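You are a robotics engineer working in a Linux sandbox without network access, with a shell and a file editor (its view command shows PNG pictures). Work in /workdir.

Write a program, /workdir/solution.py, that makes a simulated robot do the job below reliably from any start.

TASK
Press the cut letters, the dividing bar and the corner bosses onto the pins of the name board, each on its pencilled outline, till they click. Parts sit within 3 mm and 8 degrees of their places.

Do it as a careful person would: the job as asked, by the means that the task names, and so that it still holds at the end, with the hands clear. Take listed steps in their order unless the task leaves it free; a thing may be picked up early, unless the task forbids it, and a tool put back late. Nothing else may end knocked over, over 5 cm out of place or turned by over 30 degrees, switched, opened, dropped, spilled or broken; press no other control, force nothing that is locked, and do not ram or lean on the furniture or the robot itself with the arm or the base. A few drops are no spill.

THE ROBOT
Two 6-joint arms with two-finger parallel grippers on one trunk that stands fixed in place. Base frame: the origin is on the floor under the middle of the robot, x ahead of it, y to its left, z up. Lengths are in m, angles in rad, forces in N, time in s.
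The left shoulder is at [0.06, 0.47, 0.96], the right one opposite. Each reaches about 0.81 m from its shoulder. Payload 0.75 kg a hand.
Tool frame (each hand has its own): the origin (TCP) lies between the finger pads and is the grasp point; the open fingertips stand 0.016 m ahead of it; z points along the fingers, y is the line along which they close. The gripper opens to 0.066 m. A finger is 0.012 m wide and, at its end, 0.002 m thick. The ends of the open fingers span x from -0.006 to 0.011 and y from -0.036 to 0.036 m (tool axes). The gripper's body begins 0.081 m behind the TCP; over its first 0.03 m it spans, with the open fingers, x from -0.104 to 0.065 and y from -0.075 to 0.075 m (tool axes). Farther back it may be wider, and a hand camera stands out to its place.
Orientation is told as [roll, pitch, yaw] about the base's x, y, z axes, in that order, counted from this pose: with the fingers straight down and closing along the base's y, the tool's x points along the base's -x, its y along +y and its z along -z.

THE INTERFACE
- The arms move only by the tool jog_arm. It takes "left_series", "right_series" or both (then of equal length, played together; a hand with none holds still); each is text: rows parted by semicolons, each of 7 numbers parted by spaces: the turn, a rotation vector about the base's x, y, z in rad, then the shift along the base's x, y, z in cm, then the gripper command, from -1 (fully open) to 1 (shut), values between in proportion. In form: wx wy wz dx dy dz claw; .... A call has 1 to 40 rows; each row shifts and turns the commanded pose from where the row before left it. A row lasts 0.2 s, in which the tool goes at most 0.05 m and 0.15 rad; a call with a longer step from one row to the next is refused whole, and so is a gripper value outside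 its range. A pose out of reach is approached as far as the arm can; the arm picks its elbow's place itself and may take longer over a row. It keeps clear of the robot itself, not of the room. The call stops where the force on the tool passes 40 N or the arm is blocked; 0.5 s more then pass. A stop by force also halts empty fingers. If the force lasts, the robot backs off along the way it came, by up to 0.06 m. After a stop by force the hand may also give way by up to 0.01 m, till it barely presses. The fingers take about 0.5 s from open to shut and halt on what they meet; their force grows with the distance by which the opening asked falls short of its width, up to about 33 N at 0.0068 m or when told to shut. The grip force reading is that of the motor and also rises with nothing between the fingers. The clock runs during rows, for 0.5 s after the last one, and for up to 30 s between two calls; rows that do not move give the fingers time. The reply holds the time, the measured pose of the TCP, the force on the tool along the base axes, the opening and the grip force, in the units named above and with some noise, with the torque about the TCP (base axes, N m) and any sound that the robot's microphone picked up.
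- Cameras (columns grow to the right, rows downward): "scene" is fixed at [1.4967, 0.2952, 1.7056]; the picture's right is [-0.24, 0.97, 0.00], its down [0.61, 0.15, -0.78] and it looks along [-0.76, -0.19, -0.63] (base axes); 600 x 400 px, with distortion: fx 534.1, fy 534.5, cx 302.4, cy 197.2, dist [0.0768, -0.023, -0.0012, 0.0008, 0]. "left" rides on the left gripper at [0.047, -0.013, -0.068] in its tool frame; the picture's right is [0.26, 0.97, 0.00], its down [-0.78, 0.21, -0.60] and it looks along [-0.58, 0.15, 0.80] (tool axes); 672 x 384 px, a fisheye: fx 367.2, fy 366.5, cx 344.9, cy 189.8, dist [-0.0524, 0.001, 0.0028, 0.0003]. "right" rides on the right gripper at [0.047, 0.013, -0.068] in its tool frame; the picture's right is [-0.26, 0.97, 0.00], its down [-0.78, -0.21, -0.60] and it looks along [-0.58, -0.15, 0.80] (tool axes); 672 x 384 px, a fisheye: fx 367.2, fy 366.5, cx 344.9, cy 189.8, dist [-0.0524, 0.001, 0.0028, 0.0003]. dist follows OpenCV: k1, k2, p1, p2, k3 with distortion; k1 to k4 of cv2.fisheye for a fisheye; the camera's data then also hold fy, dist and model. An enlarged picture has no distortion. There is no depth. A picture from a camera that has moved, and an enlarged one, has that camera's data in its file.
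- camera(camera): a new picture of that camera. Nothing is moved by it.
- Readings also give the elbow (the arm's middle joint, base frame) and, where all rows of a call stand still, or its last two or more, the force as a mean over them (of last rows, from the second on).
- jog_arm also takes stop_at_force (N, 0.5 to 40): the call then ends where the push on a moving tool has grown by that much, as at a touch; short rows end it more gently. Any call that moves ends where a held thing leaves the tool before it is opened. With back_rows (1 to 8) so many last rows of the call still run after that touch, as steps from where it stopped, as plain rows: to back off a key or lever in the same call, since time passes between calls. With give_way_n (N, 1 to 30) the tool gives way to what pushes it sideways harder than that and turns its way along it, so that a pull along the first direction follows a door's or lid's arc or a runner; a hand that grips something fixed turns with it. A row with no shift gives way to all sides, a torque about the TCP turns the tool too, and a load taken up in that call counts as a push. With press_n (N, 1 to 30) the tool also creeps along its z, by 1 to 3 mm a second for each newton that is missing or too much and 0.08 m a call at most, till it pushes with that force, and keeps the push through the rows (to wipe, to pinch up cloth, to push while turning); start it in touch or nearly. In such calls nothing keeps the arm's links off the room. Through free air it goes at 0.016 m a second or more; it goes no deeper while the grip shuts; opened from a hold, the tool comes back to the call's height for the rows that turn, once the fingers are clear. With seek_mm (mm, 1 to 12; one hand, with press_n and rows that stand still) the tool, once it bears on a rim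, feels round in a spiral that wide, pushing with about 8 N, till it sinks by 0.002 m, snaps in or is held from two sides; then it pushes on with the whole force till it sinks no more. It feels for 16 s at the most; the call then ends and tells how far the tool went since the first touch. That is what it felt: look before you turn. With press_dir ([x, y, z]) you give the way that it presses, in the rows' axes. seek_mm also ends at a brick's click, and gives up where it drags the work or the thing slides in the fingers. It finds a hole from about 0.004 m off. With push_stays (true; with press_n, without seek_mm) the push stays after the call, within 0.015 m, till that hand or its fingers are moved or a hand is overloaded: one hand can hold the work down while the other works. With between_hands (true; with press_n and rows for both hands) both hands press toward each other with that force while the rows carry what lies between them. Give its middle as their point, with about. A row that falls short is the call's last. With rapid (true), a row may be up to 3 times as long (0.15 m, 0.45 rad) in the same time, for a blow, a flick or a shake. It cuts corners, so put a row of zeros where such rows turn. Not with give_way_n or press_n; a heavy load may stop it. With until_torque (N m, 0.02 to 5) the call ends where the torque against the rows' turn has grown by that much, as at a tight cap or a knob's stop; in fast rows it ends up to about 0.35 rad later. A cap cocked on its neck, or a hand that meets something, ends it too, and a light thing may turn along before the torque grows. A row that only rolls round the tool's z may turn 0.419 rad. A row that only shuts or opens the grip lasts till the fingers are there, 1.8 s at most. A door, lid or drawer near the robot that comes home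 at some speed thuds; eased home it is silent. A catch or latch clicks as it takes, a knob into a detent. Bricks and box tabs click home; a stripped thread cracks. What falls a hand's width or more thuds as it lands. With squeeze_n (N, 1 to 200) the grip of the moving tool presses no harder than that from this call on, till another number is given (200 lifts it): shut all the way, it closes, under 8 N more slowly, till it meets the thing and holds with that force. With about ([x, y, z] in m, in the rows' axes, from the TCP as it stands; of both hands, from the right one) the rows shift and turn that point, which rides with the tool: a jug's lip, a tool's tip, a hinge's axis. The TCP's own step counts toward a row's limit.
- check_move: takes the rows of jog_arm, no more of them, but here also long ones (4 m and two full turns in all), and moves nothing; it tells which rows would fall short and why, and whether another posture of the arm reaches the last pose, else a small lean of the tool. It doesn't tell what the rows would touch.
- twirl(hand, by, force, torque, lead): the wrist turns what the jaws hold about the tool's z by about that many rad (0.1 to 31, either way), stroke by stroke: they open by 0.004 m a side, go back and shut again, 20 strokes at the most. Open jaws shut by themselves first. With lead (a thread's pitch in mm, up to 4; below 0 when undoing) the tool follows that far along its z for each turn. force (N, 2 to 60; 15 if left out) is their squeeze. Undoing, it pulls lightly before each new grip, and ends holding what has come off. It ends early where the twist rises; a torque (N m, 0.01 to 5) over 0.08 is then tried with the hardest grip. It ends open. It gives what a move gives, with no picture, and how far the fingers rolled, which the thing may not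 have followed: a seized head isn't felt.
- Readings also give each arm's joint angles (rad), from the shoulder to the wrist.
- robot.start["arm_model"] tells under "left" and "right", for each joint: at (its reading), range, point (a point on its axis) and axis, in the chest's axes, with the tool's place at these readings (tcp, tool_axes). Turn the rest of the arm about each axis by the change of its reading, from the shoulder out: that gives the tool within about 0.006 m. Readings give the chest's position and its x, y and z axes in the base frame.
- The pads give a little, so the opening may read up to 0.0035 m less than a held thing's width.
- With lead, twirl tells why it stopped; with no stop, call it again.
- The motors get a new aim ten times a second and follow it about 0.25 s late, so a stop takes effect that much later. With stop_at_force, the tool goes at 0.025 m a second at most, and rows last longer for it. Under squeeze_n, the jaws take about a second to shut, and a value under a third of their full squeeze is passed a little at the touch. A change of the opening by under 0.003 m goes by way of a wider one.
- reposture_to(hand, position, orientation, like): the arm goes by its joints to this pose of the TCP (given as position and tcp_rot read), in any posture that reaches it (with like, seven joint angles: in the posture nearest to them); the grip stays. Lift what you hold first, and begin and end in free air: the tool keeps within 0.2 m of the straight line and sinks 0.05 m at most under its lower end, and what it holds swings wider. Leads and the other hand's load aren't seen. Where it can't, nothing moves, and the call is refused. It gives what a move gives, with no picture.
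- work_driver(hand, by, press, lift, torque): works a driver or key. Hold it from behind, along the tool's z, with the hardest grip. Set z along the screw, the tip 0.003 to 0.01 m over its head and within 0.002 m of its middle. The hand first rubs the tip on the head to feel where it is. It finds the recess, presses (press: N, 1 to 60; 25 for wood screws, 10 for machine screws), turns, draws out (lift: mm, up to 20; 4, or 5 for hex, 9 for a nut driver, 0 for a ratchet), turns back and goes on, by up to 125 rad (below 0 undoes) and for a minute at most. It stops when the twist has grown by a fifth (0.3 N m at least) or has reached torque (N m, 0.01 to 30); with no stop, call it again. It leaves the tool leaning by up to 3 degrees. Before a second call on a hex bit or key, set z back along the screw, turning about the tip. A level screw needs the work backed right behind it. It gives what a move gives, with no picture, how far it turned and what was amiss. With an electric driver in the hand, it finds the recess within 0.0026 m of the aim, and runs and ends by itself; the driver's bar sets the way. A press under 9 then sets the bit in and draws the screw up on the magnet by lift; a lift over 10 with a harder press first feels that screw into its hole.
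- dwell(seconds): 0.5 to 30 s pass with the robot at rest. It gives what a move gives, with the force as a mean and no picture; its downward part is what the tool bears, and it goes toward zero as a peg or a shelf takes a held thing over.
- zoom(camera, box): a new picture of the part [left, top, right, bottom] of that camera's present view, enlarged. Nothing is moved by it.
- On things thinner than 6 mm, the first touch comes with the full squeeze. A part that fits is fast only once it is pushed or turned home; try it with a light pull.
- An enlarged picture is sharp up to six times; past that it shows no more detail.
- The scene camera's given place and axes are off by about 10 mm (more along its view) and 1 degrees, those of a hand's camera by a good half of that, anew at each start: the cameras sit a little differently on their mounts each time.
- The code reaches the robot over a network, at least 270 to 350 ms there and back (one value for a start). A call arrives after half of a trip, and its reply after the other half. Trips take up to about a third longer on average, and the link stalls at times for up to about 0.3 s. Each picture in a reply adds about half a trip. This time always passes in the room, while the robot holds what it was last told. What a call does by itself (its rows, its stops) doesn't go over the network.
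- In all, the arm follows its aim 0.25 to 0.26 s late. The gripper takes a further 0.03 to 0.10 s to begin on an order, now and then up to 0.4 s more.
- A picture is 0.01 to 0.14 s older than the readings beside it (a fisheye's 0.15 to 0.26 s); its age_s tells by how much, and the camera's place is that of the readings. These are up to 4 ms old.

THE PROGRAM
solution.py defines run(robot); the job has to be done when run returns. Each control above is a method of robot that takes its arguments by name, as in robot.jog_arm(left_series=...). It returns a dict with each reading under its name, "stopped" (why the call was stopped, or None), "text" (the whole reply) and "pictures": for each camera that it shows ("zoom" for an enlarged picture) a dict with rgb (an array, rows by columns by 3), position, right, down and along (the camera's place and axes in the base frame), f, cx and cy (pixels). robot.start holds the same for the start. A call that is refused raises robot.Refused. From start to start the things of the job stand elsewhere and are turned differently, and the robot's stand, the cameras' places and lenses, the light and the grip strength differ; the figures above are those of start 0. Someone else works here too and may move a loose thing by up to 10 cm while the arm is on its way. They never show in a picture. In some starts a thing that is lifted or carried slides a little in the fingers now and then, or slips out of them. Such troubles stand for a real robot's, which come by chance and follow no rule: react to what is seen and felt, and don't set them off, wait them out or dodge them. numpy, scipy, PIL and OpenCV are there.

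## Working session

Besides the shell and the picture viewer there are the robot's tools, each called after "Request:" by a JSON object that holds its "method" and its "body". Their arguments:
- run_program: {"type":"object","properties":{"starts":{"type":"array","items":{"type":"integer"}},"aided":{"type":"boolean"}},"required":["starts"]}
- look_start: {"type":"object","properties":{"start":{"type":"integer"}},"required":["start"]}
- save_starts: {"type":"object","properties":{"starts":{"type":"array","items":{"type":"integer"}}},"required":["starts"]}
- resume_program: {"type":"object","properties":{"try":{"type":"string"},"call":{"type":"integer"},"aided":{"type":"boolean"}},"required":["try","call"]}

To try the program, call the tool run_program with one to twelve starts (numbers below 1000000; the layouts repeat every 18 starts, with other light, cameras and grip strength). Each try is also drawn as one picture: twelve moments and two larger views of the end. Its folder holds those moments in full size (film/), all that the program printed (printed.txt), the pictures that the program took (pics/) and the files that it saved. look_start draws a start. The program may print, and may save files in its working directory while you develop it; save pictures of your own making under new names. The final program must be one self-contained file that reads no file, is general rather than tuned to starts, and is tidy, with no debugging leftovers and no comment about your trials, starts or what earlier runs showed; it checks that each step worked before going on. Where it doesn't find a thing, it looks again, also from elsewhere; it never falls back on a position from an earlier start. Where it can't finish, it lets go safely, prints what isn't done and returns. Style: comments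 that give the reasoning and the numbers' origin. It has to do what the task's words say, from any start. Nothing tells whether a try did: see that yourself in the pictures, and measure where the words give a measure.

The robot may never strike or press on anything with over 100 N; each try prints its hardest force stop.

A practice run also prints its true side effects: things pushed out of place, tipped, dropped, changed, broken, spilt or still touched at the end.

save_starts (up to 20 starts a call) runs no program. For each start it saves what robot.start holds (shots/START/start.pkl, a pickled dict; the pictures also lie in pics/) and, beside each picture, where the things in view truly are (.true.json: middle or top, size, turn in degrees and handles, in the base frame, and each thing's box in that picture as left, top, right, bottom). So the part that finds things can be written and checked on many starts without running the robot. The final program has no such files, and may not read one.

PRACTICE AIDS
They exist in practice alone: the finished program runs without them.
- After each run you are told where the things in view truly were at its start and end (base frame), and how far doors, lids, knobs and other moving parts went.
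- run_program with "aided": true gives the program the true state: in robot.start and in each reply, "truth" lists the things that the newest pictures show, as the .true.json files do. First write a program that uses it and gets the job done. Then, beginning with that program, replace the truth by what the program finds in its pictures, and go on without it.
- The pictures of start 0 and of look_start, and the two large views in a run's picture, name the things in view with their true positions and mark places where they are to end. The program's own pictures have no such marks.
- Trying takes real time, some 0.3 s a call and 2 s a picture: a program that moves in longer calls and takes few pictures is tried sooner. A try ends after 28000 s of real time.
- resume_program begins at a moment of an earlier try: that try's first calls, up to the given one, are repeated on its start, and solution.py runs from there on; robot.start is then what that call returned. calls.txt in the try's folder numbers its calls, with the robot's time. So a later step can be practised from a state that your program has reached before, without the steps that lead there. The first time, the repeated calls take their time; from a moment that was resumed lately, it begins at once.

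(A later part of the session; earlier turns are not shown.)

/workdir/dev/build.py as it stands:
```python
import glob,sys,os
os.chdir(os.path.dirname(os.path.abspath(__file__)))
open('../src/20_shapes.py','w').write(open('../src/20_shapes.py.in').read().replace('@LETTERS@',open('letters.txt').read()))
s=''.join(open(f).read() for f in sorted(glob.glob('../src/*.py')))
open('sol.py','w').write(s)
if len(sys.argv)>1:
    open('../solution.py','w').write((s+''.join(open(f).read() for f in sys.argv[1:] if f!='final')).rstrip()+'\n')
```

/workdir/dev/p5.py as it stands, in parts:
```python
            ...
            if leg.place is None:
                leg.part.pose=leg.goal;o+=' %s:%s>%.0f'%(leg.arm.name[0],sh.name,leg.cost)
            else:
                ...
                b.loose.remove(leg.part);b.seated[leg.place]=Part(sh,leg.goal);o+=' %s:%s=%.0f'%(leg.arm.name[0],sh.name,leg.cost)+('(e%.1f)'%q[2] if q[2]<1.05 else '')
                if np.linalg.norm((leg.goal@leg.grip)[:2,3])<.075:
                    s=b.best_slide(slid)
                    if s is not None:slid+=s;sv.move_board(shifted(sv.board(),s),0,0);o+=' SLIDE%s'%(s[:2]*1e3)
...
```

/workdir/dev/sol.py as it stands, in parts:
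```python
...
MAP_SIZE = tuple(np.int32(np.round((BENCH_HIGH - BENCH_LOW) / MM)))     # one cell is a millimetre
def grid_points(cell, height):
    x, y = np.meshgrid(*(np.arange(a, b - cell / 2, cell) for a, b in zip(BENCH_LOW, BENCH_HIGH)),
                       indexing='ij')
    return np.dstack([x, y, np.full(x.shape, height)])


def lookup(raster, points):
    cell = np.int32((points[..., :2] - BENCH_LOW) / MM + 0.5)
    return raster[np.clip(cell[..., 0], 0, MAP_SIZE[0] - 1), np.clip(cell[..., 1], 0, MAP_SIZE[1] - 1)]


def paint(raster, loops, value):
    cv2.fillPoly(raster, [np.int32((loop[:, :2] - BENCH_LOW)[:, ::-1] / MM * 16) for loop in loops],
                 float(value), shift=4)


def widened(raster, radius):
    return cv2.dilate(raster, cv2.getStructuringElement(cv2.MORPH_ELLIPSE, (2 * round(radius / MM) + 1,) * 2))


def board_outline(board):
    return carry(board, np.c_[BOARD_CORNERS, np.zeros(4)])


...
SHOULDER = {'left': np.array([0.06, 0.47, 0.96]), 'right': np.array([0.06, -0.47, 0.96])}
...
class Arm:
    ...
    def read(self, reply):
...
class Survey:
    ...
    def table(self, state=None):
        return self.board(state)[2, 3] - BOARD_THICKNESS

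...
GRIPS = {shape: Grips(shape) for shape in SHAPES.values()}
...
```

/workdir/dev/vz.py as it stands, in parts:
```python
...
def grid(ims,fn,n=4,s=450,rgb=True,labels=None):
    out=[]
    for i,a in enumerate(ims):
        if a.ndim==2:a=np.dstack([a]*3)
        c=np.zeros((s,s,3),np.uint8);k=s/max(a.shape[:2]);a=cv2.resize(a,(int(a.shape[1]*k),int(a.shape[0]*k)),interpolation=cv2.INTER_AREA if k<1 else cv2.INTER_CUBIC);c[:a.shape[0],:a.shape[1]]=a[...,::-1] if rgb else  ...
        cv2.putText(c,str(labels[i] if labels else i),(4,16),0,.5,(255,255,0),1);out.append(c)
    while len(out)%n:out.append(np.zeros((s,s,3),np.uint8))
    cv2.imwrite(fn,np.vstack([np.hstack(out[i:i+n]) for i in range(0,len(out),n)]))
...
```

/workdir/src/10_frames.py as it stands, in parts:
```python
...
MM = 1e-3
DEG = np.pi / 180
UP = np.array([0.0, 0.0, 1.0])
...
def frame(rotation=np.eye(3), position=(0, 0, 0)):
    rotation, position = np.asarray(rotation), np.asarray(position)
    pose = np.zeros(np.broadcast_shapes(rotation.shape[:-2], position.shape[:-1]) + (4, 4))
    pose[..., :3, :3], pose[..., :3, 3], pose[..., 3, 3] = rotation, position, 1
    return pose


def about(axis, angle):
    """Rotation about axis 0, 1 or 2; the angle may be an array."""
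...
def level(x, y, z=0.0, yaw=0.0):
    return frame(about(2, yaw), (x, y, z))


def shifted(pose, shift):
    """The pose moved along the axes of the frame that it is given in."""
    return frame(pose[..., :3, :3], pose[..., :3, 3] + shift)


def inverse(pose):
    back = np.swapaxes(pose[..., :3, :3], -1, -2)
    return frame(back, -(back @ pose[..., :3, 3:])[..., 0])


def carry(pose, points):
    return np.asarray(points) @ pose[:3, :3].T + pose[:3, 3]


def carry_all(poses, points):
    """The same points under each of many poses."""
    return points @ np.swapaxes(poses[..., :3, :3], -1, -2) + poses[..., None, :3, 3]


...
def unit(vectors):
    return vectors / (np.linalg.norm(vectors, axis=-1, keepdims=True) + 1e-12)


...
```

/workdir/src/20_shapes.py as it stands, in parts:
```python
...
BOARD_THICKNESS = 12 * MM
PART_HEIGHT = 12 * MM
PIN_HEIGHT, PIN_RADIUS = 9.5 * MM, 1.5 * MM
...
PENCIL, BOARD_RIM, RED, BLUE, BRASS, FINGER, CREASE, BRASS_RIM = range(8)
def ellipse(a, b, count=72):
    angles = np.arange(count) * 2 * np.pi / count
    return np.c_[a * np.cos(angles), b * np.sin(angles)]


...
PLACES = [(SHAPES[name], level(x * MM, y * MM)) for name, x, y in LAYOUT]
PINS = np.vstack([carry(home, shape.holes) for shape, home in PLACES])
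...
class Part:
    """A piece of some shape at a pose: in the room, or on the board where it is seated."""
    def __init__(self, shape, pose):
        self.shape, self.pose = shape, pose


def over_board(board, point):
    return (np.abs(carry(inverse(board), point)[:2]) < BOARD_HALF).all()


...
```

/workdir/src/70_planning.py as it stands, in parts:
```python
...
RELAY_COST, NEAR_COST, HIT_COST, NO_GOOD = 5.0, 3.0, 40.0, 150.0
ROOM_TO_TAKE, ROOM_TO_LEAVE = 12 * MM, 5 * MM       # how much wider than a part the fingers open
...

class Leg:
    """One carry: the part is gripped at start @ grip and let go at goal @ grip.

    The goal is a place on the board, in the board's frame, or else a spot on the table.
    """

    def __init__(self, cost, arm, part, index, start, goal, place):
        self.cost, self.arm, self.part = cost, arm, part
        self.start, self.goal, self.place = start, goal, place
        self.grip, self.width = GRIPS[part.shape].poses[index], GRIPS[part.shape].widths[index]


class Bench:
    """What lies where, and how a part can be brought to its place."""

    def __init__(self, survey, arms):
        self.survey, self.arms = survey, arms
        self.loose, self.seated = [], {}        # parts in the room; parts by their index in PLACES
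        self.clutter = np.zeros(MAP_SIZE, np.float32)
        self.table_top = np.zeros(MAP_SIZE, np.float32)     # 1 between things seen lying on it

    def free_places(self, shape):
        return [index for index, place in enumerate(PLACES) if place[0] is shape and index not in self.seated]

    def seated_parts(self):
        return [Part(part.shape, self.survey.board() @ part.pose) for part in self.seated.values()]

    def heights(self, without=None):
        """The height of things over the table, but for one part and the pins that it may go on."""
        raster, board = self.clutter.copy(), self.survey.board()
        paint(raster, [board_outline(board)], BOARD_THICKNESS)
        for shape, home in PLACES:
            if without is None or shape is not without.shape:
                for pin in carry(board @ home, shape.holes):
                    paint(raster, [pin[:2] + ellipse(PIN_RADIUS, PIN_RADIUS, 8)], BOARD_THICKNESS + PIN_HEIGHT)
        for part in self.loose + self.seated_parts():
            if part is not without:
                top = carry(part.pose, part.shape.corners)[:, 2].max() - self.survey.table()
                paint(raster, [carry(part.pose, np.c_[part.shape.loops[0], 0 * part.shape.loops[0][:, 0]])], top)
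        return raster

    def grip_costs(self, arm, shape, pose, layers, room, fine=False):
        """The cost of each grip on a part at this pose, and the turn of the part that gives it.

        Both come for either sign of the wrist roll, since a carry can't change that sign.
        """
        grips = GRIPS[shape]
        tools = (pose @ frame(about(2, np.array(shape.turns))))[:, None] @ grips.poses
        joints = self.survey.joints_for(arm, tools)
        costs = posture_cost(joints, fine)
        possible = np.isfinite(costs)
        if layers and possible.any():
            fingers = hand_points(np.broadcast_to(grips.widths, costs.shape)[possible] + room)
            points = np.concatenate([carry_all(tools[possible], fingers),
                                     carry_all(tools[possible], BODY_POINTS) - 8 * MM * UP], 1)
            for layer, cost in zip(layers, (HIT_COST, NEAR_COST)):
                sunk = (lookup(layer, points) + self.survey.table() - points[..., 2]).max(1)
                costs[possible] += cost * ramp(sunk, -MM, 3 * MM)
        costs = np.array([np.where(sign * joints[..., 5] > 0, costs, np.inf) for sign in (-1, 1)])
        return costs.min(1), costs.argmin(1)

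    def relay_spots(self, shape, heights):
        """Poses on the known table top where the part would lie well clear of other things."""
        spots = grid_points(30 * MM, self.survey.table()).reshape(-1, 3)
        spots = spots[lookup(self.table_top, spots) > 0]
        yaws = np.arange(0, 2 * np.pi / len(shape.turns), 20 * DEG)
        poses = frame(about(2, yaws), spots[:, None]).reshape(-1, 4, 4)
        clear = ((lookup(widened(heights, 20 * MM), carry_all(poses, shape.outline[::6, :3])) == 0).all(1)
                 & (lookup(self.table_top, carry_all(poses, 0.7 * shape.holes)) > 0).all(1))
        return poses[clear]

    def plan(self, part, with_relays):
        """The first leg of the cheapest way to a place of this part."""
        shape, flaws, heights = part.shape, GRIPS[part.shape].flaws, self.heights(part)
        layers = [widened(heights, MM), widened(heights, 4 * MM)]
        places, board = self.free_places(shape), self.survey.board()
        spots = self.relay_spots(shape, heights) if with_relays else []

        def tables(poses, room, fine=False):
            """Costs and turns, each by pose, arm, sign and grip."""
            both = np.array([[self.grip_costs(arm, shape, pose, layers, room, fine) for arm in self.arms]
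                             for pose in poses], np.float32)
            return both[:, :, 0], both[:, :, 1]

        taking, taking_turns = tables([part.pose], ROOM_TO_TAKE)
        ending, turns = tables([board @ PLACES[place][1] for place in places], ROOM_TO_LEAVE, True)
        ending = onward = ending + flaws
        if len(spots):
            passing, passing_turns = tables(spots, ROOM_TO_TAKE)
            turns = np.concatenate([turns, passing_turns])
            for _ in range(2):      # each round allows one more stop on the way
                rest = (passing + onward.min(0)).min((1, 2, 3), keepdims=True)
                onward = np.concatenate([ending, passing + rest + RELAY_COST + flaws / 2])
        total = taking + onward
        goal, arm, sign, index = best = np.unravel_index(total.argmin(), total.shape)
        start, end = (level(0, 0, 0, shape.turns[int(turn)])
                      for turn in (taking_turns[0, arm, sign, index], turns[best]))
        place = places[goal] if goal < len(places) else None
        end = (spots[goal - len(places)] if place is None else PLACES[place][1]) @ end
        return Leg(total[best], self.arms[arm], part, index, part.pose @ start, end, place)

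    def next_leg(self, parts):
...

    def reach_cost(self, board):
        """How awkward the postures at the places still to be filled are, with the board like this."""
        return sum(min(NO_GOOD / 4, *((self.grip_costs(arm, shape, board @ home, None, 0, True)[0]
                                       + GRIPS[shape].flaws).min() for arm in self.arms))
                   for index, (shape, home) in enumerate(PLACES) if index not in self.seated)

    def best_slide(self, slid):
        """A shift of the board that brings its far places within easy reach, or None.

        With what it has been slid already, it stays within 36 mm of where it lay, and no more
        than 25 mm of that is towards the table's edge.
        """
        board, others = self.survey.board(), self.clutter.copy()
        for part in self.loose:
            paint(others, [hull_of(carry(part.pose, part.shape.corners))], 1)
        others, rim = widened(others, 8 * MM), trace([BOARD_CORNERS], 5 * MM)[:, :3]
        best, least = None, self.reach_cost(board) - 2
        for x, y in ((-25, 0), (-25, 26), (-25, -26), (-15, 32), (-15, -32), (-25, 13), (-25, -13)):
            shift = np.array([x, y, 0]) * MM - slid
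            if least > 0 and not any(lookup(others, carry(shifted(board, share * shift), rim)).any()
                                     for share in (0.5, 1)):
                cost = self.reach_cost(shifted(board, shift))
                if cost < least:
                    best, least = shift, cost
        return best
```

```bash
cd /workdir/src; python3 - <<'E'
p='70_planning.py';s=open(p).read()
i=s.index('class Leg:');j=s.index('    def grip_costs')
s=s[:i]+'''class Leg:
    """One carry: the part is gripped at start @ grip and let go at board @ goal @ grip.

    `place` is the index in PLACES where the goal is one, and None at a stop on the way.
    """

    def __init__(self, cost, arm, part, index, start, goal, place):
        self.cost, self.arm, self.part = cost, arm, part
        self.start, self.goal, self.place = start, goal, place
        self.grip, self.width = GRIPS[part.shape].poses[index], GRIPS[part.shape].widths[index]


class Bench:
    """What lies where, and how a part can be brought to its place."""

    def __init__(self, survey, arms):
        self.survey, self.arms = survey, arms
        self.loose, self.seated = [], {}        # parts in the room; parts by their index in PLACES
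        self.clutter = np.zeros(MAP_SIZE, np.float32)
        self.table_top = np.zeros(MAP_SIZE, np.float32)     # 1 between things seen lying on it

    def free_places(self, shape):
        return [index for index, place in enumerate(PLACES) if place[0] is shape and index not in self.seated]

    def seated_parts(self):
        return [Part(part.shape, self.survey.board() @ part.pose) for part in self.seated.values()]

    def heights(self, without=None):
        """The height of all things over the table, but for one part."""
        raster, board = self.clutter.copy(), self.survey.board()
        paint(raster, [board_outline(board)], BOARD_THICKNESS)
        for pin in carry(board, PINS):
            paint(raster, [pin[:2] + ellipse(PIN_RADIUS, PIN_RADIUS, 8)], BOARD_THICKNESS + PIN_HEIGHT)
        for part in self.seated_parts() + self.loose:
            if part is not without:
                top = carry(part.pose, part.shape.corners)[:, 2].max() - self.survey.table()
                paint(raster, part.outlines()[:1], top)
        return raster

    def supports(self):
        """The height of what a part may be laid on: the table, the board and seated letters."""
        raster = self.table_top - 1
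        paint(raster, [board_outline(self.survey.board())], BOARD_THICKNESS)
        for part in self.seated_parts():
            if part.shape.kind == RED:
                paint(raster, part.outlines(), BOARD_THICKNESS + PART_HEIGHT)
        return -widened(-raster, 2 * MM)

'''+s[j:]
i=s.index('    def relay_spots');j=s.index('    def reach_cost')
s=s[:i]+'''    def relay_spots(self, shape, heights):
        """Poses at which the part would lie level, firmly and clear of other things, and their costs."""
        spots = grid_points(15 * MM, 0.0)
        reach = [np.linalg.norm((spots - shoulder)[..., :2], axis=-1) for shoulder in SHOULDER.values()]
        sparse = (np.indices(spots.shape[:2]) % 3 == 0).all(0)
        spots = spots[(lookup(self.table_top, spots) > 0)
                      & ((np.max(reach, 0) < 0.71) | sparse & (np.min(reach, 0) < 0.6))]
        yaws = np.arange(0, 2 * np.pi / len(shape.turns), min(10 * MM / shape.radius, 20 * DEG))
        poses = frame(about(2, yaws), spots[:, None]).reshape(-1, 4, 4)
        underside = np.r_[shape.outline[::4, :3], shape.holes]
        points = carry_all(poses, underside)
        under, nearby = (lookup(widened(heights, room), points).max(1) for room in (4 * MM, 10 * MM))
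        borne = np.abs(lookup(self.supports(), points) - under[:, None]) < 0.5 * MM
        # It lies firmly if, whichever way it might tip, it is borne well beyond its middle.
        outwards = (underside - underside.mean(0))[:, :2] @ ellipse(1, 1, 12).T
        firm = np.all([(borne & (beyond > 0.4 * beyond.max())).any(1) for beyond in outwards.T], 0)
        on_letters = under > BOARD_THICKNESS + MM       # where a letter is hard to make out
        costs = (under > 0) + (nearby > under + MM) + on_letters * (15 if shape.kind == RED else 2)
        return shifted(poses, np.outer(self.survey.table() + under, UP))[firm], costs[firm]

    def plan(self, part, with_relays):
        """The first leg of the cheapest way to a place of this part, and how soon it should go.

        Where both arms reach is mostly on the board, so parts that change hands go while it is empty.
        """
        shape, flaws, heights = part.shape, GRIPS[part.shape].flaws, self.heights(part)
        layers = [widened(heights, MM), widened(heights, 4 * MM)]
        places, board = self.free_places(shape), self.survey.board()
        spots, spot_costs = self.relay_spots(shape, heights) if with_relays else ([], [])

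        def tables(poses, room, fine=False):
            """Costs and turns, each by pose, arm, sign and grip."""
            both = np.array([[self.grip_costs(arm, shape, pose, layers, room, fine) for arm in self.arms]
                             for pose in poses], np.float32)
            return both[:, :, 0], both[:, :, 1]

        taking, taking_turns = tables([part.pose], ROOM_TO_TAKE)
        ending, turns = tables([board @ PLACES[place][1] for place in places], ROOM_TO_LEAVE, True)
        ending = onward = ending + flaws
        if len(spots):
            passing, passing_turns = tables(spots, ROOM_TO_TAKE)
            turns = np.concatenate([turns, passing_turns])
            for _ in range(2):      # each round allows one more stop on the way
                rest = (passing + onward.min(0)).min((1, 2, 3)) + spot_costs + RELAY_COST
                onward = np.concatenate([ending, passing + rest[:, None, None, None] + flaws / 2])
        total = taking + onward
        goal, arm, sign, index = best = np.unravel_index(total.argmin(), total.shape)
        start, end = (level(0, 0, 0, shape.turns[int(turn)])
                      for turn in (taking_turns[0, arm, sign, index], turns[best]))
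        place = places[goal] if goal < len(places) else None
        end = (inverse(board) @ spots[goal - len(places)] if place is None else PLACES[place][1]) @ end
        one_arm = (taking.min((0, 2, 3)) + ending.min((0, 2, 3))).min()
        changes_hands = one_arm > taking.min() + ending.min() + RELAY_COST
        rank = (not over_board(board, part.pose[:3, 3]), not changes_hands, ending.min() + min(total[best], 3))
        return Leg(total[best], self.arms[arm], part, index, part.pose @ start, end, place), rank

    def next_leg(self, parts):
        legs = []
        for leg, _ in sorted((self.plan(part, False) for part in parts), key=lambda plan: plan[1]):
            legs.append(leg if leg.cost < RELAY_COST else self.plan(leg.part, True)[0])
            if legs[-1].cost < HIT_COST:
                break
        return min(legs, key=lambda leg: leg.cost)

'''+s[j:]
s=s.replace('''    def best_slide(self, slid):
        """A shift of the board that brings its far places within easy reach, or None.

        With what it has been slid already, it stays within 36 mm of where it lay, and no more
        than 25 mm of that is towards the table's edge.
''','''    def best_slide(self, slid, handle):
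        """A shift of the board that brings its far places within easy reach, or None.

        With what it has been slid already, it stays within 36 mm of where it lay, and no more
        than 25 mm of that is towards the table's edge. The line of the pull at the handle must
        pass near the board's middle, or it would turn.
''')
s=s.replace('''            if least > 0 and not any(lookup(others, carry(shifted(board, share * shift), rim)).any()
                                     for share in (0.5, 1)):
''','''            blocked = any(lookup(others, carry(shifted(board, share * shift), rim)).any() for share in (0.5, 1))
            if least > 0 and not blocked and abs(np.cross(handle - board[:3, 3], unit(shift))[2]) < 60 * MM:
''')
open(p,'w').write(s)
p='20_shapes.py.in';s=open(p).read()
s=s.replace('''        self.shape, self.pose = shape, pose

''','''        self.shape, self.pose = shape, pose

    def outlines(self):
        return [carry(self.pose, np.c_[loop, np.zeros(len(loop))]) for loop in self.shape.loops]

''')
open(p,'w').write(s)
p='../dev/p5.py';s=open(p).read()
s=s.replace("leg.part.pose=leg.goal;o+=' %s:%s>%.0f'%(leg.arm.name[0],sh.name,leg.cost)","leg.part.pose=sv.board()@leg.goal;o+=' %s:%s>%.0f%s'%(leg.arm.name[0],sh.name,leg.cost,'TBL'[round(leg.goal[2,3]/.012)+1])")
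s=s.replace("if np.linalg.norm((leg.goal@leg.grip)[:2,3])<.075:","if kind!=BRASS:").replace("b.best_slide(slid)","b.best_slide(slid,(sv.board()@leg.goal@leg.grip)[:3,3])")
open(p,'w').write(s)
E
cd ../dev; python3 build.py; export OMP_NUM_THREADS=1; python3 p5.py "range(18,27)" > /tmp/o1 2>&1 & python3 p5.py "range(27,36)" > /tmp/o2 2>&1; wait; cat /tmp/o1 /tmp/o2
```

```text
18  r:ni>8B l:ni=1 r:aa>14T r:aa>8B l:aa=2 SLIDE[-25. -13.] l:la=0 l:ya=0 r:da=1 l:o>6B r:o=0 r:o>10T r:o=2(e0.9) l:na>8T l:na=3(e1.0) r:bar=2(e0.9) r:boss=0 l:boss=0 l:boss=0 r:boss=1 7s
19  r:aa>6T r:ni>8T l:o=0 r:o>6T l:o=0 l:aa=1 l:la=3 SLIDE[-25.  26.] l:na=1 l:ya>7T l:ya=1 l:ni=2 r:da>7T l:da=2 r:bar>5T l:bar=0 l:boss=0 l:boss=0 l:boss=0 l:boss=8(e0.7) 11s
20  r:ni>6T r:aa>6T r:da>7T l:o=0 r:o=0 l:ya=1 l:ni=1 SLIDE[-15.  32.] l:aa=1 l:la>5T l:la=0 l:da=4 l:na>7T l:na=1 r:bar>5T l:bar=0 l:boss=0 l:boss=0 l:boss=0 l:boss=3(e0.9) 22s
21  l:o=0 l:la=0 r:o=0 l:ya=0 r:aa>6T l:aa=1 l:na=5 r:da=5(e0.9) l:ni=3 r:bar>5T l:bar=0 l:boss=0 l:boss=0 r:boss=0 l:boss=0 12s
22  r:ni>13B l:ni=5(e0.9) SLIDE[-25.  26.] r:aa>7T r:da>11B l:da=3(e0.9) l:o=0 r:o>7B l:o=1(e1.0) l:ya=0 l:aa=2(e1.0) SLIDE[  0. -52.] l:la>5T l:la=0 l:na>9T l:na=3(e0.9) r:bar>9L l:bar=1(e1.0) l:boss=0 r:boss=0 l:boss=0 r:boss=2(e0.9) 9s
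23  r:aa>7B l:aa=1 r:ni>9B l:ni=3 l:o=0 l:la=0 r:o=5(e0.8) l:ya>6T l:ya=0 l:na>7T l:na=1 r:da=3(e1.0) r:bar>8T r:bar=3(e0.9) l:boss=0 l:boss=0 r:boss=0 r:boss=1(e1.0) 10s
24  r:ni>7B l:ni=1 l:o=0 r:o>5T l:o=0 SLIDE[-25.   0.] l:la=1 l:aa=2 l:ya>6T l:ya=1 l:na>7T l:na=1 r:da>8T l:da=2 r:bar>5T l:bar=0 l:boss=0 l:boss=0 r:boss=0 r:boss=1(e1.0) 15s
25  r:o=5(e0.8) SLIDE[-25. -13.] r:da>7B l:da=1 l:o=0 l:na=2 l:ya>6T l:ya=0 r:aa>6T r:aa=1 r:ni>7T r:ni=1 l:la>7T l:la=2(e1.0) r:bar=2(e1.0) l:boss=0 l:boss=0 r:boss=0 r:boss=0 15s
26  r:aa>8B l:aa=2 SLIDE[-25. -13.] r:ni>8B l:ni=1 r:o=0 l:ya=0 l:o=0 l:la=5(e0.9) l:na>7T l:na=1 r:da=3(e1.0) r:bar>7B l:bar=0 l:boss=0 l:boss=0 r:boss=0 r:boss=1(e1.0) 7s
27  r:ni>7T r:aa>7B l:aa=1 r:o=0 l:o=0 l:ya=1 SLIDE[-25.  13.] l:la=3 l:na=3(e0.9) r:da=7(e0.8) l:ni>8T l:ni=2 r:bar>6T l:bar=1 l:boss=0 l:boss=0 r:boss=0 r:boss=3(e0.9) 9s
28  r:aa>6T l:o=0 r:o=0 l:la=0 l:aa=1 l:da=1 l:na=2 l:ya>6T l:ya=0 l:ni>10T l:ni=2 r:bar>5T l:bar=0 l:boss=0 l:boss=0 r:boss=0 l:boss=0 11s
29  r:aa>10B l:aa=2 SLIDE[-25. -26.] r:ni>7B l:ni=1 l:o=0 l:la=0 r:o=1(e1.0) l:na=1 l:ya>6T l:ya=0 r:da=5(e0.9) r:bar>11L l:bar=2(e1.0) l:boss=0 l:boss=0 r:boss=0 r:boss=4(e0.9) 7s
30  r:aa>6T l:o=0 l:la=0 l:aa=1 l:na=1 r:o>5T r:o=0 l:ya>6T l:ya=1 r:da=3(e0.9) l:ni=3 r:bar>5T l:bar=0 l:boss=0 l:boss=0 r:boss=0 r:boss=4 13s
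31  r:aa>7B l:aa=1 SLIDE[-25. -26.] r:ni>7B l:ni=1 r:o=0 l:o=0 l:na=1 l:la=4 l:ya>6T l:ya=1 r:da=3(e1.0) r:bar>6B l:bar=0 l:boss=0 l:boss=0 r:boss=0 r:boss=0 5s
32  r:o=0 l:la=0 l:o=1 l:ya=1 l:da=1 r:ni>7T l:na=1 l:ni=2 r:aa>6T l:aa=1 r:bar>5T l:bar=0 l:boss=0 l:boss=0 r:boss=0 r:boss=1(e1.0) 8s
33  r:ni>7B l:ni=1 SLIDE[-25.  26.] r:aa>8T r:da>11B l:da=5(e0.9) l:o=0 r:o>7B l:o=1(e1.0) l:la=0 l:ya>7T l:ya=1 l:aa=2 l:na>8T l:na=2(e1.0) SLIDE[  0. -52.] r:bar>10B l:bar=2(e0.9) l:boss=0 r:boss=0 l:boss=0 r:boss=2(e1.0) 7s
34  r:aa>6T l:o=0 r:o=0 l:la=0 l:aa=1 l:ya>6T l:ya=1 SLIDE[-25.  13.] l:da=1 l:na>7T l:na=1 r:ni>8T l:ni=2 r:bar>5T l:bar=0 l:boss=0 l:boss=0 l:boss=0 l:boss=4(e0.9) 13s
35  l:o=0 l:o=0 l:ya=0 l:da=1 l:na=1 l:la>5T l:la=0 l:aa=4 l:ni=6 r:bar>5T l:bar=0 l:boss=0 l:boss=0 l:boss=0 r:boss=3(e0.9) 14s
```

```bash
cd /workdir/dev; python3 - <<'E'
import pickle,glob,numpy as np
from vz import *
seen={}
for d in sorted(glob.glob('../runs/0*/D.pkl')):
    try:L=pickle.load(open(d,'rb'))
    except Exception as e:continue
    if not isinstance(L,list):continue
    for l in L:
        if isinstance(l,dict) and 'pic' in l and l.get('arm'):
            p=l['pic'];k=(p['rgb'].shape,round(p['f']),round(p['cx']),round(p['cy']))
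            seen.setdefault(k,(d,l['tag'],p['rgb']))
for k,v in seen.items():print(k,v[:2])
ks=sorted(seen,key=lambda k:k[1])[:4];grid([seen[k][2] for k in ks],'../v/a.png',4,450,labels=[str(k) for k in ks])
E
```

```text
((672, 672, 3), 486, 329, 341) ('../runs/009_start17/D.pkl', 'cal')
((672, 672, 3), 537, 330, 360) ('../runs/009_start17/D.pkl', 'pick')
((672, 672, 3), 1325, 427, 373) ('../runs/014_start21/D.pkl', 'boss')
((672, 672, 3), 1284, 303, 665) ('../runs/014_start21/D.pkl', 'boss')
((672, 672, 3), 1322, 359, 488) ('../runs/014_start21/D.pkl', 'boss')
((672, 672, 3), 1310, 467, 244) ('../runs/014_start21/D.pkl', 'boss')
```

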